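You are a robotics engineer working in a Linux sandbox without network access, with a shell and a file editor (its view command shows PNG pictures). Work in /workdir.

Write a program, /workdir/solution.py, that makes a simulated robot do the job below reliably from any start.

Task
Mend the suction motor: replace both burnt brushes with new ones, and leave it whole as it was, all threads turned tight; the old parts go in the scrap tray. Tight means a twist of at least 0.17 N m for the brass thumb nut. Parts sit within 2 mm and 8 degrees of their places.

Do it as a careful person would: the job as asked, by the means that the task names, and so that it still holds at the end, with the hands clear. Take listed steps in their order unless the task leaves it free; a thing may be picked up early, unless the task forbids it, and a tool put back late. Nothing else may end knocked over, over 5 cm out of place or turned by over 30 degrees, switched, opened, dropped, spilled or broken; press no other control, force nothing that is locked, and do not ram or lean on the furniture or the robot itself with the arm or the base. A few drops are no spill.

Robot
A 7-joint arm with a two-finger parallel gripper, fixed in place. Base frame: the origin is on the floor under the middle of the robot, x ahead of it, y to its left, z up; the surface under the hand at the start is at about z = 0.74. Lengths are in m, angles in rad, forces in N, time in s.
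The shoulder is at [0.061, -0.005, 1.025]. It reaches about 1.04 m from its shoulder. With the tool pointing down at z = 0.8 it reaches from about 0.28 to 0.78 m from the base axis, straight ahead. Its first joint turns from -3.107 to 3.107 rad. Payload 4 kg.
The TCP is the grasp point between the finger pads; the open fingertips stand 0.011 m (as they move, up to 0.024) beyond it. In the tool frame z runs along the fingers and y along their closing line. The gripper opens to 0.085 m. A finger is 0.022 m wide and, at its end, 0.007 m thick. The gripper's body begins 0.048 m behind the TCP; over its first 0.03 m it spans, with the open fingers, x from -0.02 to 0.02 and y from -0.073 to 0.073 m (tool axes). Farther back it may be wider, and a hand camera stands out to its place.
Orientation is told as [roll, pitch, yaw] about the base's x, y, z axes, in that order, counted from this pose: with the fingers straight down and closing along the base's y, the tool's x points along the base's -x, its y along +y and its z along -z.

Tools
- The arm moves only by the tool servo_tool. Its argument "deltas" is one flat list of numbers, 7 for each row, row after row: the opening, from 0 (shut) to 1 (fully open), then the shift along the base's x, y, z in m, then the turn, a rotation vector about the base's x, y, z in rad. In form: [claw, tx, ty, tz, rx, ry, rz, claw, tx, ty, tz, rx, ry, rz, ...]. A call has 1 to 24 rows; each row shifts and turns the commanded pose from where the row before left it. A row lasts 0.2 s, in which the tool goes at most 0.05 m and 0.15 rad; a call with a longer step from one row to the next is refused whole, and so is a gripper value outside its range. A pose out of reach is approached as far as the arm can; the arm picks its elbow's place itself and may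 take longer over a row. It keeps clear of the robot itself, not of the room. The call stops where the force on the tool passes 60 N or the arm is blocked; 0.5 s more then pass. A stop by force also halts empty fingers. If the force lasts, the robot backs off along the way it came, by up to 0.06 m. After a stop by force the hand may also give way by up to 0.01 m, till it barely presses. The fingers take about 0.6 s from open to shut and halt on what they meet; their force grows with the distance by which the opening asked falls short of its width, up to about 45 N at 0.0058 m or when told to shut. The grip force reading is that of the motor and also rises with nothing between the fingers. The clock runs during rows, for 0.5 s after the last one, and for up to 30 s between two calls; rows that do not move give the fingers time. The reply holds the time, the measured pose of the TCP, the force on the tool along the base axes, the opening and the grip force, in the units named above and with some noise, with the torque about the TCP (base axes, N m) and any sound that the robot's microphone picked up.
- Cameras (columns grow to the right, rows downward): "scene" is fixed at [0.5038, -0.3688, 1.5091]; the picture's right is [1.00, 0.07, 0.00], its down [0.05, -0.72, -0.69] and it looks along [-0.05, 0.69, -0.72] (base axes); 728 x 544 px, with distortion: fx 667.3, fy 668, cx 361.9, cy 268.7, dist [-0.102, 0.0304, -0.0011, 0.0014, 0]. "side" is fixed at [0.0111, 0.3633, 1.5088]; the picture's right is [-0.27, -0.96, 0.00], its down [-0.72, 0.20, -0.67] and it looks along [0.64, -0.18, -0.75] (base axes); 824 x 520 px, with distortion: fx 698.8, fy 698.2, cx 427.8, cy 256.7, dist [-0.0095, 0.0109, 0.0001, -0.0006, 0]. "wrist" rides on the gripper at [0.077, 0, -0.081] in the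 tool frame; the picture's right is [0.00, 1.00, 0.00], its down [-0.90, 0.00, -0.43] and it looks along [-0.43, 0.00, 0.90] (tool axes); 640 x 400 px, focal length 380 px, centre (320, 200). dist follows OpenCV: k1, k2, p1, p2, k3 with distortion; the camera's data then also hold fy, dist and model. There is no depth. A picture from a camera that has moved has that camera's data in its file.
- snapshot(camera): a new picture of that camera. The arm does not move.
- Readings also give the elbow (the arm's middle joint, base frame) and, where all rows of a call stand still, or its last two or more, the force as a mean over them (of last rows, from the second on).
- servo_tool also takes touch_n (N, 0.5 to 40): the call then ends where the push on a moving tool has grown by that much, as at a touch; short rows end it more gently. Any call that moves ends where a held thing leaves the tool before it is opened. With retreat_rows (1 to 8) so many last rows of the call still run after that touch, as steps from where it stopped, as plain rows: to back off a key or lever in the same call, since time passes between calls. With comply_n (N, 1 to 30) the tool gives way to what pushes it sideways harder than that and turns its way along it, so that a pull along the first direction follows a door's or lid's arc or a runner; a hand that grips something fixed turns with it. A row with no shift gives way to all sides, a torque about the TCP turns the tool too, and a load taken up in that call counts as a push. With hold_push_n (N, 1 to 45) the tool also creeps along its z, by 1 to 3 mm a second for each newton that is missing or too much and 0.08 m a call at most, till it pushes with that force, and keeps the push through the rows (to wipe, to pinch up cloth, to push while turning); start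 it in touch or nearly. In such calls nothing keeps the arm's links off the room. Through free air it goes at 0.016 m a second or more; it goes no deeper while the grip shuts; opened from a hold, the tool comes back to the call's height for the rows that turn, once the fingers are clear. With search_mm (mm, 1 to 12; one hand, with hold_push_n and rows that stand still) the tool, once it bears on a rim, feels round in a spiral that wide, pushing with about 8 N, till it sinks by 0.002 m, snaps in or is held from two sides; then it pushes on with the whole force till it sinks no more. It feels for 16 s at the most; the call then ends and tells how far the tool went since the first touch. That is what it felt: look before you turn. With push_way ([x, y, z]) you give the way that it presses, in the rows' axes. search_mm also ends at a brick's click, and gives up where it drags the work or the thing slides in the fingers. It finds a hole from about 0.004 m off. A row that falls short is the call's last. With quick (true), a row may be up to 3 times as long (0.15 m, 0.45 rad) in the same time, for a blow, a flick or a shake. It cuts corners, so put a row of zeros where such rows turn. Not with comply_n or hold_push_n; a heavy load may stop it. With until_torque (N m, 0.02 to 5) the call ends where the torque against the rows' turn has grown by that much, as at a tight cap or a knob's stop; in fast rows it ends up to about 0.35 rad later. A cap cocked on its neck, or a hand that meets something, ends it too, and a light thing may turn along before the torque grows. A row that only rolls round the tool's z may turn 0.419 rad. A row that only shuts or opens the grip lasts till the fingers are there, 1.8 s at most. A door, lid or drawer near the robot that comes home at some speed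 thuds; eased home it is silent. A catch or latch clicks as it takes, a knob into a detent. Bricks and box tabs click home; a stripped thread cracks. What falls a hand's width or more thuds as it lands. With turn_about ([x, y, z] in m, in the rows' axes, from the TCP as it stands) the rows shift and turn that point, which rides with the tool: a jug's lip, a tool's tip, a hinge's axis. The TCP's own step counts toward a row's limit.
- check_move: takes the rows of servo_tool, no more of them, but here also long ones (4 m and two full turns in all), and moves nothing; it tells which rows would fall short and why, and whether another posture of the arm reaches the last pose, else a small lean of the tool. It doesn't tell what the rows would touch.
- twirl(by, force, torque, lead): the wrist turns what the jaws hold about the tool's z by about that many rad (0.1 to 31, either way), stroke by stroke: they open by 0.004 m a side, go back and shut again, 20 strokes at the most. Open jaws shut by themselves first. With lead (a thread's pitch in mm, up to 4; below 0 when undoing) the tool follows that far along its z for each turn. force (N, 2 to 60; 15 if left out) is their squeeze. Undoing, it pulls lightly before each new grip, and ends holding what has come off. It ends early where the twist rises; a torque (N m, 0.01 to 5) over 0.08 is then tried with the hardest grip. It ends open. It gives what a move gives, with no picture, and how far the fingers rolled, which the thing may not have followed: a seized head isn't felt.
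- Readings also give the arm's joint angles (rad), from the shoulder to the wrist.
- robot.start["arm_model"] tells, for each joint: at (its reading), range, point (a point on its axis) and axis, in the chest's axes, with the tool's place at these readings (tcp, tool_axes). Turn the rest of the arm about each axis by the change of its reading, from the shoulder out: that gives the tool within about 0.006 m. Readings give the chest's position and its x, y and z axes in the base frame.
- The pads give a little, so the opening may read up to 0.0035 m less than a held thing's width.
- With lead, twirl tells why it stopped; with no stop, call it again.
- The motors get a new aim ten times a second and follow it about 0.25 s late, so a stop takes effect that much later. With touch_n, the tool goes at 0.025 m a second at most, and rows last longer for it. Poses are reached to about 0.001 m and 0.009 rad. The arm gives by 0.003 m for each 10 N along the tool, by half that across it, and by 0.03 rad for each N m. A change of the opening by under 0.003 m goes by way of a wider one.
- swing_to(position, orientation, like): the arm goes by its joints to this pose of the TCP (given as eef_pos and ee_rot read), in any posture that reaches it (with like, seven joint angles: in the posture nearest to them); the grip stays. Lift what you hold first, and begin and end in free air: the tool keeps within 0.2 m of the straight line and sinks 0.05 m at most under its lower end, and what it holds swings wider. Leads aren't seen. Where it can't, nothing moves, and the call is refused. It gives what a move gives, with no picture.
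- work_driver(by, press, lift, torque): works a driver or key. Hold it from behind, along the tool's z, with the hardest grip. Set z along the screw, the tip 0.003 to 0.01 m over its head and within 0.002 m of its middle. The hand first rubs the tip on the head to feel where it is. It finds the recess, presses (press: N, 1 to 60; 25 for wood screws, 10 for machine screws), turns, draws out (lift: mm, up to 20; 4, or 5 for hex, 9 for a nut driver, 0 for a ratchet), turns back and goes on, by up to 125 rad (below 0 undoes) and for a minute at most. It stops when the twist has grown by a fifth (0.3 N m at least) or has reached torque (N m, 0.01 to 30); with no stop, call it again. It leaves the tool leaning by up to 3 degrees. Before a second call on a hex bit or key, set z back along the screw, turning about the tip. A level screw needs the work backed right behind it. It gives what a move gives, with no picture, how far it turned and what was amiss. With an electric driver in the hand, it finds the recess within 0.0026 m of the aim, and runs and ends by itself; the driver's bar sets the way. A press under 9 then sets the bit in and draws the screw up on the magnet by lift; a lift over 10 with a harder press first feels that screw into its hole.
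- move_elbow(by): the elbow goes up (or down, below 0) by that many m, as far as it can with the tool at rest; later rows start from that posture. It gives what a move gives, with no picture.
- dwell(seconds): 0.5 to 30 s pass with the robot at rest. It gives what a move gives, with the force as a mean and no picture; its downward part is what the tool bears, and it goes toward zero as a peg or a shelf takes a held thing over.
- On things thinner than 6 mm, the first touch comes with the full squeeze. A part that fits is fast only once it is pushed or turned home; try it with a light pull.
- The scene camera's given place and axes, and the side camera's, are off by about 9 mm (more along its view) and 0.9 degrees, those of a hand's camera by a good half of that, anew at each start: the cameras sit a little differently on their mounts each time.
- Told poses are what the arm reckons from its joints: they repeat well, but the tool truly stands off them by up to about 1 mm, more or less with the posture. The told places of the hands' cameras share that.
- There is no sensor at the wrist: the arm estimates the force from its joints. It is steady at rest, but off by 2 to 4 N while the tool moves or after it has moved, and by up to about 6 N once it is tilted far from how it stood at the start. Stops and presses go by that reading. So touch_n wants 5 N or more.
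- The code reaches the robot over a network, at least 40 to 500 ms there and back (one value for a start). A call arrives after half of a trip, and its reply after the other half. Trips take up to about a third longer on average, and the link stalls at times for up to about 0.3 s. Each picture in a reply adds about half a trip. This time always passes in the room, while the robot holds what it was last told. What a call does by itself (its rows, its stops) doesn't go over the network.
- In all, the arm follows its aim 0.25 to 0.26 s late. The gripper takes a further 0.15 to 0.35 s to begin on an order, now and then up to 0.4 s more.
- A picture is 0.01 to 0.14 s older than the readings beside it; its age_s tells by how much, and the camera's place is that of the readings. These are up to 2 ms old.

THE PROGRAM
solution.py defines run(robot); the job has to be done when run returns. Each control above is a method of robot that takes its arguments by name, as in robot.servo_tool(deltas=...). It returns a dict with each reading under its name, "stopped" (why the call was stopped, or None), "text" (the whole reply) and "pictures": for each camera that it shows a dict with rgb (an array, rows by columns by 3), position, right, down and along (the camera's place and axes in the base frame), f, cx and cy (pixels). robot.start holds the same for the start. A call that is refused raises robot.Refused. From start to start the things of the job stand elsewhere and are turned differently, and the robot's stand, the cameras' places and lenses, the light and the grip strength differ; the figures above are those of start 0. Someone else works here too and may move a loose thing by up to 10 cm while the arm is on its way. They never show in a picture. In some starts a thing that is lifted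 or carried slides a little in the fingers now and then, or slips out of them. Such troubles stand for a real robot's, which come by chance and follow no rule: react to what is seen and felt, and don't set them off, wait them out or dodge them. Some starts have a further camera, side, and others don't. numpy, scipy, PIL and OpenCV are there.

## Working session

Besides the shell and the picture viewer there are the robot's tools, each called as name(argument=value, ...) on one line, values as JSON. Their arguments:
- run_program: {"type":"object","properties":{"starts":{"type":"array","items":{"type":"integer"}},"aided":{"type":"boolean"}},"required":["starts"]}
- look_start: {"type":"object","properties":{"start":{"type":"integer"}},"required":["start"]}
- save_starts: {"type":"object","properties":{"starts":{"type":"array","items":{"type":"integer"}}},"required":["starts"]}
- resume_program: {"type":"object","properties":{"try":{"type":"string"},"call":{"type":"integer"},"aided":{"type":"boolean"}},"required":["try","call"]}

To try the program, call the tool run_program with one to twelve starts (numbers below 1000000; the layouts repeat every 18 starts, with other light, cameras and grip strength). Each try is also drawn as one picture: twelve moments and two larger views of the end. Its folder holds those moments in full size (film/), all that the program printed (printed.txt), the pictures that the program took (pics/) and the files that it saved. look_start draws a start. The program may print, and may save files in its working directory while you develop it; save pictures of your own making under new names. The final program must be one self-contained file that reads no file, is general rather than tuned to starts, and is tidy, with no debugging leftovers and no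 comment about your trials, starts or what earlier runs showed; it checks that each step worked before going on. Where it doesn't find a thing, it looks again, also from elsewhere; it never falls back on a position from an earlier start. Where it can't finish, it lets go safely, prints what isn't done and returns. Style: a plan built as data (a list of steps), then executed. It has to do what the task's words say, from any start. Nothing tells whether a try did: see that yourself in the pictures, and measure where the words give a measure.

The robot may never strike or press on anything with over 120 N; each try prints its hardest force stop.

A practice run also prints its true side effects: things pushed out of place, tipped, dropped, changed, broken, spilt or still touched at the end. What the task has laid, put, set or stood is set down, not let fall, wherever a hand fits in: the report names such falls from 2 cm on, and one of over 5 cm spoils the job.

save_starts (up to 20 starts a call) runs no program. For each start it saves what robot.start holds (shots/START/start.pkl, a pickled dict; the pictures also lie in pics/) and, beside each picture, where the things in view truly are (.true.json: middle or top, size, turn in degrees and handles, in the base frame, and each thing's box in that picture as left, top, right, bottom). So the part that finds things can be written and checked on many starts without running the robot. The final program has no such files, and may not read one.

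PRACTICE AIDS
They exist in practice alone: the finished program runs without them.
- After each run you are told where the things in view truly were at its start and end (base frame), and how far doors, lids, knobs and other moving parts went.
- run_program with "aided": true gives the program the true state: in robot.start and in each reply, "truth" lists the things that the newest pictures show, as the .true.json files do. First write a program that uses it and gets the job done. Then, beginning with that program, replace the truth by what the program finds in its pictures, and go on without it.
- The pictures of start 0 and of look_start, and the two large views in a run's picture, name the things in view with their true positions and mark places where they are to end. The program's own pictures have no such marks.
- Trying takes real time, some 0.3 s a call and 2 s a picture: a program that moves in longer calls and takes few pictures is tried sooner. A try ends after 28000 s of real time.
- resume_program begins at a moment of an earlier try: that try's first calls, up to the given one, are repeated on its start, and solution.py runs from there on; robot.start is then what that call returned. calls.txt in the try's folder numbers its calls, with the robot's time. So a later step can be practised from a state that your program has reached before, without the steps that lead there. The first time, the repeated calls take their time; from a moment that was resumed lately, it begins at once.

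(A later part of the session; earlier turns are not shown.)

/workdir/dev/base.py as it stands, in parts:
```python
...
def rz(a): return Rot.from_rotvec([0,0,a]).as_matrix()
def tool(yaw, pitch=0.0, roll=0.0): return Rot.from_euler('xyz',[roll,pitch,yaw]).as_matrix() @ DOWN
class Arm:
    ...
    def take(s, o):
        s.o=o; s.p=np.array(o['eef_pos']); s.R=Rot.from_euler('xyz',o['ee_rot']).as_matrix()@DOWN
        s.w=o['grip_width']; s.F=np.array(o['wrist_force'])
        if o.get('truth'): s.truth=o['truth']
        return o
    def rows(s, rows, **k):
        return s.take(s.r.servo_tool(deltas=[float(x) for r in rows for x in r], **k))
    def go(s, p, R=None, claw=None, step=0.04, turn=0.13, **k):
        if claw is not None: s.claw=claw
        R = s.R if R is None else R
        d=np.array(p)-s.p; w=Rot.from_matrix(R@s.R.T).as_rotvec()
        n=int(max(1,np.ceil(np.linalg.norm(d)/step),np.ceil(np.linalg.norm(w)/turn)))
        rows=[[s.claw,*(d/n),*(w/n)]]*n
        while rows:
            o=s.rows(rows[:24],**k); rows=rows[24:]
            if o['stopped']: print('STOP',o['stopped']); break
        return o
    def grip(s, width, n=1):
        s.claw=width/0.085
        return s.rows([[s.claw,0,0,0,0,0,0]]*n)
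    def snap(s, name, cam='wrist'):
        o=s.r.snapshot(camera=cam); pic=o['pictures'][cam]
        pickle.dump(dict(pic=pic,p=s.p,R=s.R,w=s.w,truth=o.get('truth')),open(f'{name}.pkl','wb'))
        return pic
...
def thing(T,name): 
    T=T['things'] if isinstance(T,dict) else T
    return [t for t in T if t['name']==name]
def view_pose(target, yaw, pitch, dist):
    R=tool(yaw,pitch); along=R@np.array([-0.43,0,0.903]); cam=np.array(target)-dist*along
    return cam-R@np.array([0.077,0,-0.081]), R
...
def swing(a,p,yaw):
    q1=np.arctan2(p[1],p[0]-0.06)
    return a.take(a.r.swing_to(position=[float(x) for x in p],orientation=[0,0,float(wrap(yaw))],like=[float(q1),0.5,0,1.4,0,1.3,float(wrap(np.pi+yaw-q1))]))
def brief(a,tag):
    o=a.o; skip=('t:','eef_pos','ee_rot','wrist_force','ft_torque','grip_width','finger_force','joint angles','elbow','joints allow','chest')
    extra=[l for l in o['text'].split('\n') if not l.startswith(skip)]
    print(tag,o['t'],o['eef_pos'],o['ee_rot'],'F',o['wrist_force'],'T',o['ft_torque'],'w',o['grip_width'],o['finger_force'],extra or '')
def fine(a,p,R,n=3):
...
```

run_program(starts=[0], aided=true)

```text
start 0: the program ran to its end; ended at 86 s after 57 calls; force stops 0; side effects: none; picture: runs/003_start0/film.png
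truly, at the start (base frame, m): blue carbon brush middle [0.425, 0.28, 0.748], turned 95.0 degrees; blue carbon brush middle [0.483, 0.317, 0.748], turned -92.0 degrees; end bracket middle [0.535, 0.238, 0.86], turned -45.0 degrees; brass thumb nut middle [0.568, 0.271, 0.869], turned -45.0 degrees; brass thumb nut middle [0.503, 0.206, 0.869], turned -45.0 degrees; white cooling fan middle [0.535, 0.238, 0.883], turned -45.0 degrees; burnt brush middle [0.558, 0.215, 0.842], turned -45.0 degrees; burnt brush middle [0.512, 0.261, 0.842], turned 135.0 degrees; scrap top [0.705, 0.147, 0.744], turned -45.0 degrees; suction motor middle [0.542, 0.245, 0.818], turned -45.0 degrees
truly, at the end (base frame, m): blue carbon brush middle [0.425, 0.28, 0.748], turned 95.0 degrees; blue carbon brush middle [0.483, 0.317, 0.748], turned -92.0 degrees; end bracket middle [0.535, 0.238, 0.86], turned -45.0 degrees; brass thumb nut middle [0.568, 0.271, 0.869], turned -45.0 degrees; brass thumb nut middle [0.503, 0.206, 0.87], turned -45.0 degrees; white cooling fan middle [0.487, 0.105, 0.752], turned -46.0 degrees; burnt brush middle [0.558, 0.215, 0.842], turned -45.0 degrees; burnt brush middle [0.512, 0.261, 0.842], turned 135.0 degrees; scrap top [0.705, 0.147, 0.744], turned -45.0 degrees; suction motor middle [0.542, 0.245, 0.818], turned -45.0 degrees; scrap tray middle [0.705, 0.147, 0.754], turned -45.0 degrees; motor leaflet middle [0.686, 0.429, 0.873], turned -45.0 degrees; valet caddy middle [0.249, 0.518, 0.756], turned -45.0 degrees
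 [-0.9, -0.9, 0.8] T [-0.11, 0.09, 0.07] w 0.018 45.0 ['heard: pop']
up 25.9 [0.5352, 0.2382, 0.9139] [0.0, -0.009, -0.779] F [-0.3, 0.0, 0.1] T [0.01, 0.07, 0.07] w 0.018 44.7 
up 26.7 [0.5352, 0.2379, 0.9164] [0.002, -0.009, -0.779] F [-1.1, 0.3, -0.5] T [-0.02, -0.09, 0.03] w 0.018 44.8 
up 27.5 [0.5353, 0.2379, 0.9184] [0.0, -0.009, -0.779] F [-0.6, 1.0, -0.7] T [-0.06, -0.01, -0.03] w 0.018 44.6 
up 28.3 [0.5352, 0.238, 0.9205] [0.002, -0.009, -0.779] F [-0.6, 0.7, 0.0] T [-0.04, 0.03, 0.01] w 0.018 44.5 
up 29.1 [0.5354, 0.2379, 0.9227] [0.002, -0.009, -0.779] F [-0.3, 1.1, -0.1] T [-0.06, 0.03, 0.09] w 0.018 44.5 
up 29.9 [0.5353, 0.2379, 0.9248] [0.002, -0.009, -0.779] F [-0.6, 0.9, 0.1] T [-0.02, -0.04, 0.13] w 0.018 44.7 
up 30.7 [0.5354, 0.238, 0.9269] [0.002, -0.009, -0.779] F [-0.4, 1.3, -0.3] T [-0.15, -0.08, 0.1] w 0.018 44.8 
up 31.4 [0.5356, 0.238, 0.9288] [0.002, -0.009, -0.779] F [-0.8, 0.4, -0.5] T [-0.01, -0.16, 0.08] w 0.018 45.0 
up 32.2 [0.5354, 0.2384, 0.9585] [0.002, -0.007, -0.78] F [-0.8, -0.1, -0.6] T [0.12, -0.09, 0.14] w 0.018 45.0 
low 35.8 [0.486, 0.1034, 0.7892] [-0.004, 0.002, -0.786] F [-1.1, -1.3, -1.1] T [0.2, -0.19, 0.04] w 0.018 45.6 
STOP stopped in row 9: the force on the tool changed by as much as was asked; the commanded pose now lies on the row's line, as far along as the tool got
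touch 38.1 [0.4863, 0.104, 0.7779] [-0.004, -0.003, -0.787] F [-1.2, -0.3, -0.5] T [0.12, -0.2, 0.08] w 0.018 44.7 ["stopped in row 9: the force on the tool changed by as much as was asked; the commanded pose now lies on the row's line, as far along as the tool got"]
at nut 46.2 [0.5027, 0.2059, 0.8959] [0.002, -0.003, -0.79] F [-2.5, -0.4, -0.2] T [0.12, -0.48, 0.09] w 0.0357 0.0 
## twirl t: 85.3 | eef_pos: [0.503, 0.2045, 0.8967] | ee_rot: [0.0, -0.009, -0.782] | wrist_force: [-1.7, -0.7, -0.2] | mean force: [-1.56, -0.6, -0.18] | ft_torque: [0.22, -0.31, -0.07] | grip_width: 0.0347 | finger_force: 0.0 | joint angles: [0.072, 0.648, -0.59, 1.576, 0.408, 1.042, 1.581] | elbow: [0.311, 0.011, 1.363] | chest position: [0.0001, 0.0001, 1.0247] | chest axes: [[1.0, 0.0, 0.0], [0.0, 1.0, 0.0], [0.0, 0.0, 1.0]] | fingers rolled: -6.301 | strokes: 4
[{'name': 'brass thumb nut', 'centre': [0.568, 0.271, 0.869], 'size': [0.023, 0.023, 0.027], 'yaw': -45.0, 'tilt': 0, 'foot_top_z': [0.856, 0.883]}, {'name': 'brass thumb nut', 'centre': [0.503, 0.206, 0.87], 'size': [0.023, 0.023, 0.027], 'yaw': -45.0, 'tilt': 0, 'foot_top_z': [0.857, 0.884]}]
```

```bash
cd /workdir; cat $(ls -d runs/*|tail -1)/printed.txt | cut -c1-500 | head -36
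```

```text
## swing t: 2.2 | eef_pos: [0.5354, 0.2378, 0.9998] | ee_rot: [0.003, 0.003, -0.782] | wrist_force: [-1.3, -0.4, 1.2] | ft_torque: [-0.02, -0.33, 0.04] | grip_width: 0.0853 | finger_force: 0.0 | joint angles: [0.531, 0.564, 0.129, 1.237, -0.075, 1.344, 1.955] | elbow: [0.2571, 0.109, 1.3801] | chest position: [0.0001, 0.0001, 1.0247] | chest axes: [[1.0, 0.0, 0.0], [0.0, 1.0, 0.0], [0.0, 0.0, 1.0]]
zero 3.0 [0.5351, 0.2378, 1.0002] [0.003, 0.003, -0.78] F [-0.9, -0.3, 1.3] T [-0.05, -0.24, 0.03] w 0.0853 0.0 ['mean force: [-1.15, -0.39, 1.4]']
zero 3.8 [0.5351, 0.2378, 1.0002] [0.003, 0.003, -0.78] F [-0.9, -0.1, 1.1] T [-0.06, -0.24, 0.04] w 0.0853 0.0 ['mean force: [-1.06, -0.15, 1.22]']
+x.3 4.6 [0.5351, 0.2378, 1.0001] [0.003, 0.003, -0.78] F [-0.9, -0.5, 1.1] T [-0.04, -0.26, 0.03] w 0.0853 0.1 
+x.3 5.4 [0.5351, 0.2378, 1.0002] [0.003, 0.003, -0.78] F [-0.9, -0.3, 1.0] T [-0.06, -0.26, 0.02] w 0.0853 0.0 
+x.3 6.2 [0.5364, 0.2379, 0.9999] [0.003, 0.003, -0.78] F [-1.0, -0.6, 1.0] T [-0.01, -0.25, -0.02] w 0.0853 0.1 
+x.3 7.0 [0.5363, 0.2379, 1.0] [0.003, 0.003, -0.78] F [-1.0, -0.3, 1.1] T [-0.04, -0.24, -0.01] w 0.0853 0.1 
+x.3 7.8 [0.5363, 0.2379, 1.0] [0.003, 0.003, -0.78] F [-1.1, -0.2, 1.3] T [-0.06, -0.24, -0.01] w 0.0853 0.0 
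-x.3 8.6 [0.5363, 0.2379, 1.0] [0.003, 0.003, -0.78] F [-0.8, -0.3, 1.4] T [-0.04, -0.22, 0.0] w 0.0853 0.1 
-x.3 9.4 [0.5363, 0.238, 1.0] [0.003, 0.003, -0.78] F [-1.1, -0.1, 1.4] T [-0.06, -0.24, -0.02] w 0.0853 0.1 
-x.3 10.2 [0.5363, 0.238, 1.0] [0.003, 0.003, -0.78] F [-1.1, -0.2, 1.3] T [-0.02, -0.24, -0.01] w 0.0853 0.0 
-x.3 11.0 [0.535, 0.2379, 1.0002] [0.003, 0.003, -0.78] F [-1.1, -0.2, 1.2] T [-0.01, -0.22, -0.01] w 0.0853 0.1 
-x.3 11.8 [0.5352, 0.2379, 1.0002] [0.003, 0.003, -0.78] F [-1.4, 0.0, 1.4] T [-0.05, -0.25, -0.02] w 0.0853 0.0 
+y20 12.6 [0.5352, 0.2581, 0.9997] [0.001, 0.001, -0.78] F [-0.8, 0.9, -0.3] T [-0.17, -0.11, -0.03] w 0.0853 0.1 
+y20 13.4 [0.5349, 0.2784, 1.0001] [0.0, -0.005, -0.784] F [-1.3, -0.2, 0.7] T [0.0, -0.2, -0.04] w 0.0853 0.1 
-y20 14.2 [0.5347, 0.2588, 1.0004] [0.002, -0.004, -0.782] F [-2.1, 0.5, 1.6] T [-0.11, -0.34, 0.0] w 0.0853 0.1 
-y20 15.0 [0.5345, 0.2385, 0.9997] [0.0, -0.002, -0.782] F [-2.3, -1.2, 0.2] T [0.12, -0.33, -0.05] w 0.0853 0.0 
grip 16.7 [0.5347, 0.2384, 1.0001] [0.002, -0.004, -0.784] F [-1.9, -1.2, 1.2] T [0.13, -0.34, -0.02] w 0.0303 0.0 ['mean force: [-1.91, -1.17, 1.06]']
go 17.9 [0.5362, 0.2383, 0.9307] [-0.003, 0.002, -0.782] F [-2.1, 0.1, -0.1] T [0.04, -0.32, 0.02] w 0.0303 0.1 
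go 18.8 [0.5348, 0.2384, 0.9289] [-0.004, 0.002, -0.791] F [-2.7, 0.4, -0.5] T [-0.02, -0.38, -0.01] w 0.0303 0.2 
go 19.6 [0.5358, 0.2386, 0.9304] [0.004, -0.004, -0.782] F [-1.7, 0.5, 0.2] T [-0.07, -0.24, 0.01] w 0.0303 0.1 
at fan 22.1 [0.535, 0.2382, 0.9088] [0.002, -0.009, -0.787] F [-0.6, 0.4, 0.1] T [0.1, 0.04, -0.03] w 0.0303 0.1 
shut 23.4 [0.5355, 0.2374, 0.9087] [-0.004, -0.007, -0.778] F [-2.6, -0.7, 2.0] T [-0.02, 0.06, 0.0] w 0.018 44.6 ['mean force: [-1.75, -0.42, 1.61]']
up 24.3 [0.5355, 0.2375, 0.9087] [-0.004, -0.008, -0.778] F [-0.1, -1.0, -3.2] T [-0.05, 0.06, 0.02] w 0.018 44.2 
up 25.1 [0.5352, 0.2383, 0.9137] [0.0, -0.01, -0.779] F [-0.9, -0.9, 0.8] T [-0.11, 0.09, 0.07] w 0.018 45.0 ['heard: pop']
up 25.9 [0.5352, 0.2382, 0.9139] [0.0, -0.009, -0.779] F [-0.3, 0.0, 0.1] T [0.01, 0.07, 0.07] w 0.018 44.7 
up 26.7 [0.5352, 0.2379, 0.9164] [0.002, -0.009, -0.779] F [-1.1, 0.3, -0.5] T [-0.02, -0.09, 0.03] w 0.018 44.8 
up 27.5 [0.5353, 0.2379, 0.9184] [0.0, -0.009, -0.779] F [-0.6, 1.0, -0.7] T [-0.06, -0.01, -0.03] w 0.018 44.6 
up 28.3 [0.5352, 0.238, 0.9205] [0.002, -0.009, -0.779] F [-0.6, 0.7, 0.0] T [-0.04, 0.03, 0.01] w 0.018 44.5 
up 29.1 [0.5354, 0.2379, 0.9227] [0.002, -0.009, -0.779] F [-0.3, 1.1, -0.1] T [-0.06, 0.03, 0.09] w 0.018 44.5 
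up 29.9 [0.5353, 0.2379, 0.9248] [0.002, -0.009, -0.779] F [-0.6, 0.9, 0.1] T [-0.02, -0.04, 0.13] w 0.018 44.7 
up 30.7 [0.5354, 0.238, 0.9269] [0.002, -0.009, -0.779] F [-0.4, 1.3, -0.3] T [-0.15, -0.08, 0.1] w 0.018 44.8 
up 31.4 [0.5356, 0.238, 0.9288] [0.002, -0.009, -0.779] F [-0.8, 0.4, -0.5] T [-0.01, -0.16, 0.08] w 0.018 45.0 
up 32.2 [0.5354, 0.2384, 0.9585] [0.002, -0.007, -0.78] F [-0.8, -0.1, -0.6] T [0.12, -0.09, 0.14] w 0.018 45.0 
low 35.8 [0.486, 0.1034, 0.7892] [-0.004, 0.002, -0.786] F [-1.1, -1.3, -1.1] T [0.2, -0.19, 0.04] w 0.018 45.6 
STOP stopped in row 9: the force on the tool changed by as much as was asked; the commanded pose now lies on the row's line, as far along as the tool got
```

```bash
cd /workdir; python3 - <<'EOF'
s=open('dev/base.py').read()
s=s.replace("s.n=0;","s.n=0; s.cp=s.p.copy(); s.cR=s.R.copy();")
s=s.replace("""        R = s.R if R is None else R
        d=np.array(p)-s.p; w=Rot.from_matrix(R@s.R.T).as_rotvec()""","""        R = s.cR if R is None else R
        d=np.array(p)-s.cp; w=Rot.from_matrix(R@s.cR.T).as_rotvec(); p0=s.cp; s.cp=np.array(p); s.cR=R""")
s=s.replace("if o['stopped']: print('STOP',o['stopped']); break","if o['stopped']: s.cp=p0+d*((s.p-p0)@d)/max(d@d,1e-12); break")
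s=s.replace("    q1=np.arctan2(p[1],p[0]-0.06)\n","    q1=np.arctan2(p[1],p[0]-0.06); a.cp=np.array(p); a.cR=tool(yaw)\n")
s=s.replace("'joints allow','chest')","'joints allow','chest','mean force')")
open('dev/base.py','w').write(s)
EOF
cat > dev/e3.py <<'EOF'
def run(robot):
    import time
    a=Arm(robot)
    c=np.array([0.5353,0.2384,0]); yaw=np.radians(-45); z=np.array([0,0,1.])
    u=np.array([np.cos(yaw),np.sin(yaw),0]); v=np.cross(z,u); R=tool(yaw)
    t=time.time()
    a.take(robot.twirl(by=-31,force=30,lead=-1.0)); brief(a,'twirl'); print(time.time()-t); a.snap('n2'); print(time.time()-t)
    print(thing(a.truth,'brass thumb nut'))
    a.rows([[0,0,0,0,0,0,0]]); brief(a,'zero')
    for i in range(3): a.rows([[0,0,0,0.002,0,0,0]]); brief(a,'up')
    print(thing(a.truth,'brass thumb nut')); a.snap('n3')
EOF
cat dev/base.py dev/e3.py > solution.py; tail -3 runs/003_start0/calls.txt
```

```text
55 46.3 s snapshot
56 85.3 s twirl
57 85.4 s snapshot
```

resume_program(try="003_start0", call=56, aided=true)

```text
start 0: the program ran to its end; ended at 161 s after 7 calls; force stops 0; side effects: mo nut1 is still touched; picture: runs/004_start0/film.png
truly, at the start (base frame, m): blue carbon brush middle [0.425, 0.28, 0.748], turned 95.0 degrees; blue carbon brush middle [0.483, 0.317, 0.748], turned -92.0 degrees; end bracket middle [0.535, 0.238, 0.86], turned -45.0 degrees; brass thumb nut middle [0.568, 0.271, 0.869], turned -45.0 degrees; brass thumb nut middle [0.503, 0.206, 0.869], turned -45.0 degrees; white cooling fan middle [0.535, 0.238, 0.883], turned -45.0 degrees; burnt brush middle [0.558, 0.215, 0.842], turned -45.0 degrees; burnt brush middle [0.512, 0.261, 0.842], turned 135.0 degrees; scrap top [0.705, 0.147, 0.744], turned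 -45.0 degrees; suction motor middle [0.542, 0.245, 0.818], turned -45.0 degrees
truly, at the end (base frame, m): blue carbon brush middle [0.425, 0.28, 0.748], turned 95.0 degrees; blue carbon brush middle [0.483, 0.317, 0.748], turned -92.0 degrees; end bracket middle [0.536, 0.238, 0.861], turned -45.0 degrees; brass thumb nut middle [0.568, 0.271, 0.869], turned -45.0 degrees; brass thumb nut middle [0.503, 0.206, 0.873], turned 55.0 degrees; white cooling fan middle [0.487, 0.105, 0.752], turned -46.0 degrees; burnt brush middle [0.559, 0.215, 0.842], turned -45.0 degrees; burnt brush middle [0.513, 0.261, 0.842], turned 135.0 degrees; scrap top [0.705, 0.147, 0.744], turned -45.0 degrees; suction motor middle [0.542, 0.245, 0.818], turned -45.0 degrees; scrap tray middle [0.705, 0.147, 0.754], turned -45.0 degrees; motor leaflet middle [0.686, 0.429, 0.873], turned -45.0 degrees; valet caddy middle [0.249, 0.518, 0.756], turned -45.0 degrees
twirl 156.6 [0.5024, 0.2052, 0.8997] [0.002, -0.005, 0.965] F [-0.7, 0.1, -1.0] T [0.11, -0.11, -0.05] w 0.0347 0.1 ['fingers rolled: -14.312', 'strokes: 6']
70.5343291759491
71.75652813911438
[{'name': 'brass thumb nut', 'centre': [0.568, 0.271, 0.869], 'size': [0.023, 0.023, 0.027], 'yaw': -45.0, 'tilt': 0, 'foot_top_z': [0.856, 0.883]}, {'name': 'brass thumb nut', 'centre': [0.503, 0.205, 0.873], 'size': [0.023, 0.023, 0.027], 'yaw': 55.0, 'tilt': 0, 'foot_top_z': [0.859, 0.886]}]
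zero 158.1 [0.5024, 0.2052, 0.8997] [0.002, -0.007, 0.965] F [-0.6, 0.2, -0.9] T [0.07, -0.09, -0.05] w 0.0228 45.1 
up 158.9 [0.5025, 0.2053, 0.8997] [0.002, -0.007, 0.967] F [-0.2, 0.3, -5.8] T [0.12, -0.14, -0.05] w 0.0228 44.9 
up 159.7 [0.5025, 0.2053, 0.8998] [0.002, -0.005, 0.967] F [0.2, 1.3, -11.2] T [0.1, -0.15, -0.05] w 0.0228 44.6 
up 160.5 [0.503, 0.2057, 0.9004] [0.003, -0.003, 0.967] F [0.9, 1.7, -14.6] T [0.15, -0.19, -0.04] w 0.0228 45.0 
[{'name': 'brass thumb nut', 'centre': [0.568, 0.271, 0.869], 'size': [0.023, 0.023, 0.027], 'yaw': -45.0, 'tilt': 0, 'foot_top_z': [0.856, 0.883]}, {'name': 'brass thumb nut', 'centre': [0.503, 0.206, 0.873], 'size': [0.023, 0.023, 0.027], 'yaw': 55.0, 'tilt': 0, 'foot_top_z': [0.86, 0.887]}]
```

```bash
cd /workdir; ls runs; tail -8 $(ls -d runs/*|tail -1)/calls.txt
```

```text
002_start0
003_start0
004_start0
56 85.3 s twirl
57 156.6 s twirl
58 156.7 s snapshot
59 158.1 s servo_tool
60 158.9 s servo_tool
61 159.7 s servo_tool
62 160.5 s servo_tool
63 160.6 s snapshot
```

```bash
cd /workdir; cat > dev/e4.py <<'EOF'
def run(robot):
    import time
    a=Arm(robot)
    c=np.array([0.5353,0.2384,0]); yaw=np.radians(-45); z=np.array([0,0,1.])
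    u=np.array([np.cos(yaw),np.sin(yaw),0]); v=np.cross(z,u); R=tool(yaw)
    n=c-0.046*v
    a.go(n+a.p[2]*z,tool(a.o['ee_rot'][2]))
    def roll(by,dz=0):
        k=int(np.ceil(abs(by)/0.41)); a.rows([[a.claw,0,0,dz/k,0,0,by/k]]*k); a.cp=a.cp+dz*z; a.cR=rz(by)@a.cR
    def rep(tag): brief(a,tag); print('   ',a.o['joint angles'],[(t['centre'],t['yaw'],t['tilt']) for t in thing(a.truth,'brass thumb nut')][-1:])
    for i in range(8):
        a.grip(0.032); roll(-2.7-a.o['joint angles'][6]); rep('back')
        a.grip(0.02)
        try: roll(5.4,0.00086)
        except robot.Refused as e:
            print(e); roll(5.4); a.go(a.cp+0.00086*z)
        rep('turn')
        z0=a.p[2]; a.go(a.cp+0.002*z); brief(a,'pull')
        if a.p[2]-z0>0.0012: break
        a.go(a.cp-0.002*z)
    a.snap('n3')
    for i in range(3): a.go(a.cp+0.002*z); brief(a,'up')
    a.go(a.cp+0.03*z,touch_n=6); rep('up')
    roll(1.95-a.o['joint angles'][6]); a.go(a.cp,R); a.snap('n4')
EOF
cat dev/base.py dev/e4.py > solution.py
```

```text
(no output)
```

resume_program(try="004_start0", call=57, aided=true)

```text
start 0: the program ran to its end; ended at 219 s after 32 calls; force stops 0; side effects: mo nut1 is still touched; picture: runs/005_start0/film.png
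truly, at the start (base frame, m): blue carbon brush middle [0.425, 0.28, 0.748], turned 95.0 degrees; blue carbon brush middle [0.483, 0.317, 0.748], turned -92.0 degrees; end bracket middle [0.535, 0.238, 0.86], turned -45.0 degrees; brass thumb nut middle [0.568, 0.271, 0.869], turned -45.0 degrees; brass thumb nut middle [0.503, 0.206, 0.869], turned -45.0 degrees; white cooling fan middle [0.535, 0.238, 0.883], turned -45.0 degrees; burnt brush middle [0.558, 0.215, 0.842], turned -45.0 degrees; burnt brush middle [0.512, 0.261, 0.842], turned 135.0 degrees; scrap top [0.705, 0.147, 0.744], turned -45.0 degrees; suction motor middle [0.542, 0.245, 0.818], turned -45.0 degrees
truly, at the end (base frame, m): blue carbon brush middle [0.425, 0.28, 0.748], turned 95.0 degrees; blue carbon brush middle [0.483, 0.317, 0.748], turned -92.0 degrees; end bracket middle [0.535, 0.238, 0.86], turned -45.0 degrees; brass thumb nut middle [0.568, 0.271, 0.869], turned -44.0 degrees; brass thumb nut middle [0.502, 0.208, 0.916], turned 91.0 degrees; white cooling fan middle [0.487, 0.105, 0.752], turned -46.0 degrees; burnt brush middle [0.559, 0.215, 0.842], turned -44.0 degrees; burnt brush middle [0.512, 0.261, 0.842], turned 136.0 degrees; scrap top [0.705, 0.147, 0.744], turned -45.0 degrees; suction motor middle [0.542, 0.245, 0.818], turned -45.0 degrees; scrap tray middle [0.705, 0.147, 0.754], turned -45.0 degrees; motor leaflet middle [0.686, 0.429, 0.873], turned -45.0 degrees; valet caddy middle [0.249, 0.518, 0.756], turned -45.0 degrees
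67, -1.274] [([0.503, 0.205, 0.873], 55.0, 0)]
turn 170.0 [0.5032, 0.2052, 0.8996] [-0.004, -0.002, 0.661] F [-2.9, -2.8, -3.0] T [0.12, -0.17, -0.02] w 0.0221 15.3 
    [-0.234, 1.079, -1.471, 1.559, 1.079, 1.489, 2.524] [([0.504, 0.205, 0.874], -7.0, 0)]
pull 170.8 [0.503, 0.2061, 0.9002] [-0.004, 0.002, 0.658] F [-1.2, -2.5, -6.3] T [0.27, -0.18, 0.0] w 0.0221 15.0 
back 177.6 [0.5033, 0.2059, 0.9007] [0.003, 0.002, 1.717] F [-1.1, 1.0, 0.0] T [-0.13, -0.25, -0.04] w 0.0316 0.0 
    [1.122, 0.883, 1.299, 1.606, -0.867, 1.342, -1.126] [([0.503, 0.205, 0.874], -7.0, 0)]
turn 183.4 [0.5036, 0.2054, 0.902] [-0.002, 0.002, 0.841] F [-3.1, -3.1, -2.2] T [0.29, -0.33, -0.04] w 0.0224 13.1 
    [-0.23, 1.161, -1.588, 1.55, 1.162, 1.597, 2.655] [([0.503, 0.205, 0.874], -58.0, 0)]
pull 184.2 [0.5035, 0.2057, 0.9021] [-0.004, 0.004, 0.838] F [-3.0, -3.6, -4.6] T [0.26, -0.34, -0.07] w 0.0224 13.3 
back 190.9 [0.5031, 0.2063, 0.9028] [0.002, -0.002, 1.765] F [-0.6, -1.7, -1.5] T [0.27, -0.05, 0.09] w 0.032 0.1 
    [1.127, 0.888, 1.316, 1.606, -0.878, 1.353, -1.068] [([0.503, 0.205, 0.874], -58.0, 0)]
turn 197.0 [0.5036, 0.206, 0.9035] [0.0, -0.004, 0.89] F [-2.3, 0.4, -1.4] T [-0.01, -0.15, -0.06] w 0.0224 11.5 
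    [-0.227, 1.223, -1.677, 1.55, 1.225, 1.674, 2.67] [([0.503, 0.205, 0.875], -115.0, 0)]
pull 197.8 [0.5036, 0.206, 0.9035] [0.0, -0.002, 0.889] F [-1.5, 0.5, -5.0] T [0.05, -0.18, -0.03] w 0.0224 11.8 
back 204.4 [0.5031, 0.2064, 0.9049] [-0.004, 0.0, 1.794] F [-1.1, -0.1, -1.9] T [0.1, -0.22, 0.02] w 0.032 0.0 
    [1.136, 0.897, 1.339, 1.606, -0.89, 1.365, -1.031] [([0.503, 0.205, 0.875], -115.0, 0)]
turn 210.5 [0.5036, 0.2068, 0.9052] [-0.002, -0.002, 0.919] F [-1.1, -0.1, -1.7] T [0.1, -0.29, 0.05] w 0.0221 15.9 
    [-0.227, 1.19, -1.635, 1.546, 1.192, 1.639, 2.716] [([0.503, 0.206, 0.878], -172.0, 1)]
pull 211.3 [0.5031, 0.2062, 0.9068] [-0.002, 0.0, 0.918] F [-1.1, -0.2, -2.6] T [0.17, -0.26, 0.08] w 0.0221 16.1 
up 212.2 [0.5034, 0.2061, 0.9091] [-0.002, 0.0, 0.918] F [-1.5, -0.3, -2.2] T [0.15, -0.26, 0.08] w 0.0221 15.5 
up 213.1 [0.5032, 0.2062, 0.9111] [-0.002, 0.0, 0.918] F [-1.1, -0.6, -1.3] T [0.24, -0.18, 0.04] w 0.0221 15.4 
up 213.8 [0.5033, 0.2061, 0.9131] [-0.002, 0.0, 0.918] F [-1.8, -0.9, -0.5] T [0.2, -0.27, -0.01] w 0.0221 16.0 
up 215.7 [0.503, 0.2063, 0.9435] [-0.002, 0.0, 0.918] F [-0.7, -0.2, -1.7] T [0.15, -0.23, 0.0] w 0.0221 16.0 
    [-0.223, 1.129, -1.662, 1.487, 1.136, 1.689, 2.749] [([0.502, 0.205, 0.916], -172.0, 1)]
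```

```bash
cd /workdir; head -12 $(ls -d runs/*|tail -1)/printed.txt
```

```text
back 163.9 [0.5031, 0.2059, 0.8996] [-0.002, 0.002, 1.539] F [-2.4, -0.2, -0.3] T [0.14, -0.34, -0.04] w 0.0316 0.1 
    [1.138, 0.913, 1.347, 1.613, -0.906, 1.367, -1.274] [([0.503, 0.205, 0.873], 55.0, 0)]
turn 170.0 [0.5032, 0.2052, 0.8996] [-0.004, -0.002, 0.661] F [-2.9, -2.8, -3.0] T [0.12, -0.17, -0.02] w 0.0221 15.3 
    [-0.234, 1.079, -1.471, 1.559, 1.079, 1.489, 2.524] [([0.504, 0.205, 0.874], -7.0, 0)]
pull 170.8 [0.503, 0.2061, 0.9002] [-0.004, 0.002, 0.658] F [-1.2, -2.5, -6.3] T [0.27, -0.18, 0.0] w 0.0221 15.0 
back 177.6 [0.5033, 0.2059, 0.9007] [0.003, 0.002, 1.717] F [-1.1, 1.0, 0.0] T [-0.13, -0.25, -0.04] w 0.0316 0.0 
    [1.122, 0.883, 1.299, 1.606, -0.867, 1.342, -1.126] [([0.503, 0.205, 0.874], -7.0, 0)]
turn 183.4 [0.5036, 0.2054, 0.902] [-0.002, 0.002, 0.841] F [-3.1, -3.1, -2.2] T [0.29, -0.33, -0.04] w 0.0224 13.1 
    [-0.23, 1.161, -1.588, 1.55, 1.162, 1.597, 2.655] [([0.503, 0.205, 0.874], -58.0, 0)]
pull 184.2 [0.5035, 0.2057, 0.9021] [-0.004, 0.004, 0.838] F [-3.0, -3.6, -4.6] T [0.26, -0.34, -0.07] w 0.0224 13.3 
back 190.9 [0.5031, 0.2063, 0.9028] [0.002, -0.002, 1.765] F [-0.6, -1.7, -1.5] T [0.27, -0.05, 0.09] w 0.032 0.1 
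    [1.127, 0.888, 1.316, 1.606, -0.878, 1.353, -1.068] [([0.503, 0.205, 0.874], -58.0, 0)]
```

```bash
cd /workdir; cat > dev/e5.py <<'EOF'
def run(robot):
    a=Arm(robot); T0=a.truth
    c=np.array([0.5353,0.2384,0]); yaw=np.radians(-45); z=np.array([0,0,1.])
    u=np.array([np.cos(yaw),np.sin(yaw),0]); v=np.cross(z,u); R=tool(yaw)
    def tr(name): print('    ',name,[(t['centre'],t['yaw'],t['tilt']) for t in thing(a.truth,name)])
    def roll(by,dz=0):
        k=int(np.ceil(abs(by)/0.41)); a.rows([[a.claw,0,0,dz/k,0,0,by/k]]*k); a.cp=a.cp+dz*z; a.cR=rz(by)@a.cR
    def over(q,h=0.95,R=R,**k):
        if a.cp[2]<h-0.002: a.go([*a.cp[:2],h])
        a.go([q[0],q[1],h],R,**k)
    def put(q,h,w,name):
        over(q); a.go(q+(h+0.004)*z); a.go(q+(h-0.003)*z,touch_n=5); brief(a,'put '+name); a.grip(w+0.012); a.go(a.cp+0.035*z); a.snap(name+'_table')
    def get(q,h,w,name):
        over(q,claw=(w+0.012)/0.085); a.go(q+h*z); a.grip(0); brief(a,'get '+name); over(q); a.snap(name+'_held2')
    P=dict(fan=c-0.13*v+0.10*u,n0=c-0.13*v+0.03*u,n1=c-0.13*v-0.02*u,br=c-0.21*v+0.05*u)
    swing(a,c+0.96*z,yaw); a.snap('a0'); a.grip(0.03); a.go(c+0.93*z); a.snap('a1')
    a.go(c+0.9085*z); a.grip(0); a.go(c+0.95*z); brief(a,'fan up'); a.snap('fan_held'); put(P['fan'],0.7777,0.018,'fan')
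    for i,sg in enumerate((-1,1)):
        n=c+sg*0.046*v
        over(n,claw=0.033/0.085); a.snap(f'n{i}_over'); roll(-4.9); a.go(n+0.895*z)
        for k in range(6):
            if k: a.grip(0.032); roll(-4.9)
            a.grip(0.0 if k in (0,5) else 0.02); roll(4.9,0.0008); brief(a,'turn')
            if k>2: a.snap('tmp'); tr('brass thumb nut')
        a.go(a.cp+0.015*z,touch_n=10); brief(a,'pull')
        a.go(n+0.95*z); a.snap(f'n{i}_held'); put(P[f'n{i}'],0.779,0.023,f'n{i}')
    over(c,claw=0.036/0.085); a.snap('br_over'); a.go(c+0.92*z); a.snap('br_over2'); a.go(c+0.8825*z); a.snap('br_at'); a.grip(0); brief(a,'br grip'); a.snap('br_grip')
    a.go(c+0.925*z,touch_n=14); brief(a,'br up'); a.snap('br_held'); put(P['br'],0.7715,0.024,'br'); tr('end bracket')
    over(c,claw=1); a.snap('open0'); a.go(c+0.92*z); a.snap('open1')
    scrap=np.array(thing(T0,'scrap')[0]['top'])*[1,1,0]
    for i,sg in enumerate((-1,1)):
        b=c+sg*0.0333*u
        over(b,0.93,claw=0.026/0.085); a.go(b+0.89*z); a.snap(f'old{i}_over'); a.go(b+0.8665*z,touch_n=6); brief(a,'old at'); a.grip(0); brief(a,'old grip'); a.snap(f'old{i}_grip')
        a.go(b+0.885*z,touch_n=14); brief(a,'old up'); a.snap(f'old{i}_held')
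        put(scrap+sg*0.018*v,0.7765,0.010,f'old{i}'); tr('burnt brush')
    over(c,claw=1); a.snap('bare0'); a.go(c+0.92*z); a.snap('bare1')
    a.go(c+0.97*z)
    for i,(dy,pt,d) in enumerate(((0,0.44,0.18),(0,-0.7,0.2),(0.8,-0.7,0.2),(1.5,-0.75,0.2))):
        p,Q=view_pose(c+0.85*z,yaw+dy,pt,d); a.go(p+0.05*z,Q); a.go(p,Q); a.snap(f'bare_s{i}'); a.go(p+0.05*z)
    swing(a,c+0.98*z,yaw)
EOF
cat dev/base.py dev/e5.py > solution.py
```

```text
(no output)
```

run_program(starts=[0], aided=true)

```text
start 0: the program ran to its end; ended at 261 s after 171 calls; force stops 0; side effects: none; picture: runs/006_start0/film.png
truly, at the start (base frame, m): blue carbon brush middle [0.425, 0.28, 0.748], turned 95.0 degrees; blue carbon brush middle [0.483, 0.317, 0.748], turned -92.0 degrees; end bracket middle [0.535, 0.238, 0.86], turned -45.0 degrees; brass thumb nut middle [0.568, 0.271, 0.869], turned -45.0 degrees; brass thumb nut middle [0.503, 0.206, 0.869], turned -45.0 degrees; white cooling fan middle [0.535, 0.238, 0.883], turned -45.0 degrees; burnt brush middle [0.558, 0.215, 0.842], turned -45.0 degrees; burnt brush middle [0.512, 0.261, 0.842], turned 135.0 degrees; scrap top [0.705, 0.147, 0.744], turned -45.0 degrees; suction motor middle [0.542, 0.245, 0.818], turned -45.0 degrees
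truly, at the end (base frame, m): blue carbon brush middle [0.425, 0.28, 0.748], turned 95.0 degrees; blue carbon brush middle [0.483, 0.317, 0.748], turned -92.0 degrees; end bracket middle [0.518, 0.207, 0.866], turned -52.0 degrees; brass thumb nut middle [0.554, 0.236, 0.869], turned -42.0 degrees; brass thumb nut middle [0.483, 0.18, 0.884], turned 123.0 degrees; white cooling fan middle [0.515, 0.077, 0.752], turned -45.0 degrees; burnt brush middle [0.537, 0.18, 0.848], turned -51.0 degrees; burnt brush middle [0.496, 0.231, 0.847], turned 129.0 degrees; scrap top [0.708, 0.149, 0.744], turned -44.0 degrees; suction motor middle [0.522, 0.209, 0.822], turned -51.0 degrees; motor leaflet middle [0.686, 0.429, 0.873], turned -45.0 degrees; scrap tray middle [0.708, 0.149, 0.754], turned -44.0 degrees
87], -53.0, 7), ([0.474, 0.177, 0.885], 130.0, 7)]
pull 173.3 [0.5685, 0.272, 0.9162] [0.014, -0.005, -0.787] F [-0.2, 0.1, -1.0] T [0.14, -0.15, 0.06] w 0.0 36.0 
put n1 178.8 [0.4297, 0.1615, 0.7833] [0.014, -0.005, -0.787] F [-2.6, 0.6, -0.3] T [-0.07, -0.41, -0.16] w 0.0 36.2 ["stopped in row 1: the force on the tool changed by as much as was asked; the commanded pose now lies on the row's line, as far along as the tool got"]
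br grip 187.5 [0.5368, 0.2428, 0.9058] [0.03, -0.022, -0.789] F [-7.7, -1.4, 39.0] T [-0.15, -0.52, -0.13] w 0.0 34.7 
br up 189.5 [0.5349, 0.2391, 0.9066] [0.013, -0.005, -0.787] F [-2.9, 1.8, -0.9] T [-0.12, -0.44, 0.06] w 0.0 36.7 ['stopped in row 2: the held thing left the tool; the commanded pose is now the measured one']
put br 195.1 [0.4216, 0.0557, 0.7683] [0.01, -0.002, -0.787] F [-0.2, 1.9, -0.1] T [-0.18, 0.06, 0.08] w 0.0 35.6 
     end bracket [([0.518, 0.207, 0.866], -52.0, 7)]
old at 206.8 [0.5115, 0.2627, 0.877] [0.014, -0.003, -0.789] F [-3.6, 0.5, 1.2] T [0.04, -0.47, -0.05] w 0.0255 0.4 ["stopped in row 1: the force on the tool changed by as much as was asked; the commanded pose now lies on the row's line, as far along as the tool got"]
old grip 208.0 [0.5116, 0.2626, 0.877] [0.014, -0.003, -0.789] F [-3.0, 0.0, 0.0] T [0.1, -0.53, -0.06] w 0.0 36.4 
old up 209.1 [0.5117, 0.2621, 0.8848] [0.016, -0.003, -0.789] F [-2.3, 0.9, -0.7] T [-0.01, -0.42, -0.04] w 0.0 36.0 
put old0 214.7 [0.6917, 0.134, 0.7724] [0.014, -0.003, -0.787] F [-0.7, -0.2, 0.8] T [0.03, -0.14, -0.11] w 0.0 36.1 
     burnt brush [([0.536, 0.18, 0.848], -52.0, 7), ([0.496, 0.231, 0.847], 128.0, 7)]
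old at 222.4 [0.5646, 0.2201, 0.9025] [0.052, -0.005, -0.793] F [-1.6, -1.4, 1.6] T [0.23, -0.22, -0.11] w 0.0272 0.1 ["stopped in row 1: the force on the tool changed by as much as was asked; the commanded pose now lies on the row's line, as far along as the tool got"]
old grip 224.0 [0.5654, 0.219, 0.9058] [0.054, -0.007, -0.793] F [-0.6, -2.5, 8.2] T [0.18, 0.02, -0.03] w 0.0 35.2 
old up 225.5 [0.5652, 0.2201, 0.9062] [0.056, -0.008, -0.791] F [-1.7, -0.3, 3.7] T [0.07, -0.18, -0.07] w 0.0 34.8 ["stopped in row 1: the force on the tool changed by as much as was asked; the commanded pose now lies on the row's line, as far along as the tool got"]
put old1 230.9 [0.7239, 0.1647, 0.7724] [0.049, -0.003, -0.79] F [-0.3, -0.6, 0.7] T [0.18, -0.11, 0.07] w 0.0 34.4 
     burnt brush [([0.537, 0.18, 0.848], -51.0, 7), ([0.496, 0.231, 0.847], 129.0, 7)]
```

```bash
cd /workdir; head -26 $(ls -d runs/*|tail -1)/printed.txt | cut -c1-170
```

```text
fan up 8.2 [0.5348, 0.2386, 0.9499] [-0.002, -0.004, -0.784] F [-0.8, 0.4, 1.1] T [0.01, -0.07, -0.03] w 0.018 45.0 ['heard: pop']
put fan 12.7 [0.5141, 0.0759, 0.7779] [0.0, 0.002, -0.784] F [-2.8, 1.7, 0.2] T [-0.11, -0.32, 0.02] w 0.018 45.0 ["stopped in row 1: the force on the tool changed by as 
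turn 30.0 [0.5037, 0.205, 0.8959] [0.001, -0.001, -0.777] F [-3.3, -1.3, -1.8] T [0.15, -0.06, 0.05] w 0.0224 44.6 
turn 41.8 [0.5034, 0.205, 0.8963] [-0.003, 0.002, -0.784] F [-6.1, -3.4, -1.9] T [0.34, -0.56, -0.05] w 0.0221 15.3 
turn 52.9 [0.5032, 0.205, 0.8975] [0.0, 0.0, -0.78] F [-4.3, -2.2, -3.1] T [0.01, -0.19, 0.06] w 0.0221 15.3 
turn 64.7 [0.5028, 0.2048, 0.8988] [0.002, -0.002, -0.78] F [-3.8, -2.4, -1.3] T [0.01, -0.27, -0.09] w 0.0221 14.5 
     brass thumb nut [([0.568, 0.271, 0.869], -44.0, 0), ([0.503, 0.205, 0.873], -30.0, 0)]
turn 75.8 [0.504, 0.2046, 0.9] [0.002, -0.002, -0.782] F [-3.6, -1.0, -3.9] T [-0.13, -0.17, -0.02] w 0.0221 15.3 
     brass thumb nut [([0.568, 0.271, 0.869], -44.0, 0), ([0.504, 0.205, 0.874], -120.0, 0)]
turn 87.7 [0.504, 0.2042, 0.9015] [0.002, -0.004, -0.784] F [-3.5, -0.6, -4.2] T [-0.18, -0.12, -0.06] w 0.0228 45.6 
     brass thumb nut [([0.568, 0.271, 0.869], -44.0, 0), ([0.503, 0.205, 0.874], 160.0, 0)]
pull 89.0 [0.5034, 0.206, 0.9031] [0.004, -0.004, -0.784] F [-2.4, -0.8, -3.6] T [0.1, -0.17, -0.08] w 0.0228 45.2 ["stopped in row 1: the force on the tool changed by as
put n0 94.3 [0.4648, 0.1267, 0.7757] [0.01, -0.003, -0.786] F [-0.1, -0.6, 0.0] T [0.14, 0.1, -0.02] w 0.0 36.1 
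turn 113.5 [0.5686, 0.2721, 0.895] [0.012, -0.004, -0.779] F [-1.2, 1.5, 0.0] T [-0.09, -0.16, 0.11] w 0.0 34.0 
turn 125.1 [0.5688, 0.2719, 0.8971] [0.014, -0.005, -0.782] F [-2.6, 0.1, -0.4] T [0.0, -0.45, -0.01] w 0.0201 0.0 
turn 136.4 [0.5686, 0.2715, 0.8975] [0.014, -0.005, -0.78] F [-2.1, -0.3, -2.4] T [0.04, -0.43, -0.01] w 0.0201 0.0 
turn 148.3 [0.5687, 0.2717, 0.8993] [0.012, -0.007, -0.786] F [-2.2, 0.5, -0.2] T [0.06, -0.39, 0.1] w 0.0201 0.1 
     brass thumb nut [([0.547, 0.233, 0.87], -53.0, 7), ([0.474, 0.177, 0.885], 130.0, 7)]
turn 160.2 [0.5676, 0.2718, 0.8995] [0.011, -0.004, -0.787] F [-2.6, -0.1, -0.1] T [0.15, -0.26, -0.03] w 0.0201 0.1 
     brass thumb nut [([0.547, 0.233, 0.87], -53.0, 7), ([0.474, 0.177, 0.885], 130.0, 7)]
turn 172.0 [0.5679, 0.2713, 0.9016] [0.014, -0.005, -0.784] F [0.2, 0.3, -0.1] T [0.02, -0.06, 0.0] w 0.0 35.7 
     brass thumb nut [([0.547, 0.233, 0.87], -53.0, 7), ([0.474, 0.177, 0.885], 130.0, 7)]
pull 173.3 [0.5685, 0.272, 0.9162] [0.014, -0.005, -0.787] F [-0.2, 0.1, -1.0] T [0.14, -0.15, 0.06] w 0.0 36.0 
put n1 178.8 [0.4297, 0.1615, 0.7833] [0.014, -0.005, -0.787] F [-2.6, 0.6, -0.3] T [-0.07, -0.41, -0.16] w 0.0 36.2 ["stopped in row 1: the force on the tool changed by 
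br grip 187.5 [0.5368, 0.2428, 0.9058] [0.03, -0.022, -0.789] F [-7.7, -1.4, 39.0] T [-0.15, -0.52, -0.13] w 0.0 34.7 
br up 189.5 [0.5349, 0.2391, 0.9066] [0.013, -0.005, -0.787] F [-2.9, 1.8, -0.9] T [-0.12, -0.44, 0.06] w 0.0 36.7 ['stopped in row 2: the held thing left the tool; the c
```

```bash
cd /workdir; python3 - <<'EOF'
s=open('dev/e5.py').read()
old=s[s.index("        for k in range(6):"):s.index("        a.go(n+0.95*z); a.snap(f'n{i}_held')")]
new='''        for k in range(11):
            if k: a.grip(0.032); roll(-4.9)
            a.grip(0.0); roll(4.9,0.0008)
            if k>6:
                brief(a,'turn'); p=a.cp.copy(); o=a.go(p+0.008*z,touch_n=8); brief(a,'pull')
                if not o['stopped']: break
                a.go(p)
        else: return
'''
s=s.replace(old,new)
s=s.replace("a.go(c+0.925*z,touch_n=14); brief(a,'br up');","o=a.go(c+0.925*z,touch_n=14); brief(a,'br up'); assert not o['stopped'];")
s=s.replace("a.go(b+0.885*z,touch_n=14); brief(a,'old up');","o=a.go(b+0.885*z,touch_n=14); brief(a,'old up'); assert not o['stopped'];")
open('dev/e5.py','w').write(s)
s=open('dev/base.py').read()
s=s.replace("extra or '')","[e[:60] for e in extra] or '')")
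open('dev/base.py','w').write(s)
EOF
cat dev/base.py dev/e5.py > solution.py
```

```text
(no output)
```

run_program(starts=[0], aided=true)

```text
start 0: the program ran to its end; ended at 307 s after 181 calls; force stops 0; side effects: none; picture: runs/007_start0/film.png
truly, at the start (base frame, m): blue carbon brush middle [0.425, 0.28, 0.748], turned 95.0 degrees; blue carbon brush middle [0.483, 0.317, 0.748], turned -92.0 degrees; end bracket middle [0.535, 0.238, 0.86], turned -45.0 degrees; brass thumb nut middle [0.568, 0.271, 0.869], turned -45.0 degrees; brass thumb nut middle [0.503, 0.206, 0.869], turned -45.0 degrees; white cooling fan middle [0.535, 0.238, 0.883], turned -45.0 degrees; burnt brush middle [0.558, 0.215, 0.842], turned -45.0 degrees; burnt brush middle [0.512, 0.261, 0.842], turned 135.0 degrees; scrap top [0.705, 0.147, 0.744], turned -45.0 degrees; suction motor middle [0.542, 0.245, 0.818], turned -45.0 degrees
truly, at the end (base frame, m): blue carbon brush middle [0.425, 0.28, 0.748], turned 95.0 degrees; blue carbon brush middle [0.483, 0.317, 0.748], turned -92.0 degrees; end bracket middle [0.423, 0.054, 0.749], turned -45.0 degrees; brass thumb nut middle [0.431, 0.161, 0.754], turned 40.0 degrees; brass thumb nut middle [0.465, 0.126, 0.754], turned 39.0 degrees; white cooling fan middle [0.515, 0.076, 0.752], turned -45.0 degrees; burnt brush middle [0.718, 0.16, 0.752], turned -45.0 degrees; burnt brush middle [0.693, 0.134, 0.752], turned 135.0 degrees; scrap top [0.705, 0.147, 0.744], turned -45.0 degrees; suction motor middle [0.543, 0.245, 0.818], turned -45.0 degrees; motor leaflet middle [0.686, 0.429, 0.873], turned -45.0 degrees; scrap tray middle [0.705, 0.147, 0.754], turned -45.0 degrees
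as much a']
turn 110.5 [0.5039, 0.2048, 0.9059] [-0.001, 0.002, -0.784] F [-4.2, -3.0, -0.4] T [0.02, -0.02, 0.0] w 0.0228 44.4 
pull 111.5 [0.5031, 0.2062, 0.9128] [0.002, 0.0, -0.784] F [-1.4, -1.3, 0.1] T [0.18, -0.18, 0.05] w 0.0228 45.2 
put n0 116.7 [0.465, 0.1249, 0.7824] [0.0, 0.002, -0.784] F [-1.7, -0.2, -0.9] T [0.17, -0.32, 0.01] w 0.0228 44.3 ['stopped in row 1: the force on the tool changed by as much a']
turn 217.0 [0.5678, 0.2707, 0.9047] [-0.002, -0.002, -0.784] F [-2.7, 1.2, -2.1] T [-0.03, -0.28, -0.15] w 0.0228 44.8 
pull 217.9 [0.5681, 0.2707, 0.9125] [-0.002, -0.002, -0.789] F [-2.4, 0.6, -2.1] T [-0.08, -0.32, -0.08] w 0.0228 44.5 
put n1 223.6 [0.4285, 0.1608, 0.7818] [-0.003, 0.0, -0.787] F [-1.2, 0.1, -0.2] T [0.03, -0.12, -0.01] w 0.0228 44.5 ['stopped in row 1: the force on the tool changed by as much a']
br grip 232.2 [0.5354, 0.2379, 0.8826] [-0.002, 0.002, -0.787] F [-1.4, -0.5, 0.5] T [0.06, -0.14, 0.07] w 0.0269 44.7 
br up 234.6 [0.5352, 0.2382, 0.9252] [0.0, 0.002, -0.789] F [-1.7, 0.2, -0.3] T [0.07, -0.22, 0.03] w 0.0269 44.8 
put br 240.2 [0.4215, 0.0541, 0.7718] [-0.002, 0.003, -0.787] F [-1.5, -0.1, 1.1] T [-0.06, -0.17, 0.03] w 0.0269 44.6 ['stopped in row 1: the force on the tool changed by as much a']
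     end bracket [([0.423, 0.054, 0.749], -45.0, 0)]
old at 253.0 [0.5118, 0.2617, 0.866] [-0.004, -0.004, -0.784] F [-0.9, 0.2, -0.4] T [0.06, -0.09, 0.04] w 0.0258 0.1 
old grip 254.2 [0.5119, 0.2613, 0.866] [0.003, 0.004, -0.783] F [-1.0, 0.1, -0.9] T [0.03, -0.17, -0.01] w 0.0139 44.8 
old up 255.7 [0.5118, 0.2613, 0.8847] [0.003, 0.004, -0.783] F [-3.4, -0.4, -1.7] T [0.11, -0.58, -0.04] w 0.0139 44.9 
put old0 261.6 [0.6927, 0.1337, 0.7763] [0.002, 0.0, -0.784] F [-1.2, -0.3, 1.2] T [-0.01, -0.03, 0.18] w 0.0139 44.8 ['stopped in row 1: the force on the tool changed by as much a']
     burnt brush [([0.559, 0.216, 0.842], -45.0, 0), ([0.693, 0.134, 0.752], 135.0, 0)]
old at 269.4 [0.5592, 0.2139, 0.8659] [0.002, 0.0, -0.783] F [-1.9, -1.1, 0.1] T [0.21, -0.35, 0.12] w 0.0255 0.1 
old grip 270.6 [0.5593, 0.214, 0.8661] [0.002, 0.0, -0.783] F [-1.1, -1.0, 0.0] T [0.21, -0.31, 0.11] w 0.0139 45.0 
old up 272.1 [0.5591, 0.2137, 0.8847] [0.002, 0.0, -0.783] F [-3.1, -1.0, 0.4] T [0.24, -0.44, 0.05] w 0.0139 45.0 
put old1 277.4 [0.7186, 0.1591, 0.776] [0.002, 0.0, -0.784] F [-2.5, -0.1, 2.0] T [-0.08, -0.33, -0.02] w 0.0139 44.8 
     burnt brush [([0.718, 0.16, 0.752], -45.0, 0), ([0.693, 0.134, 0.752], 135.0, 0)]
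```

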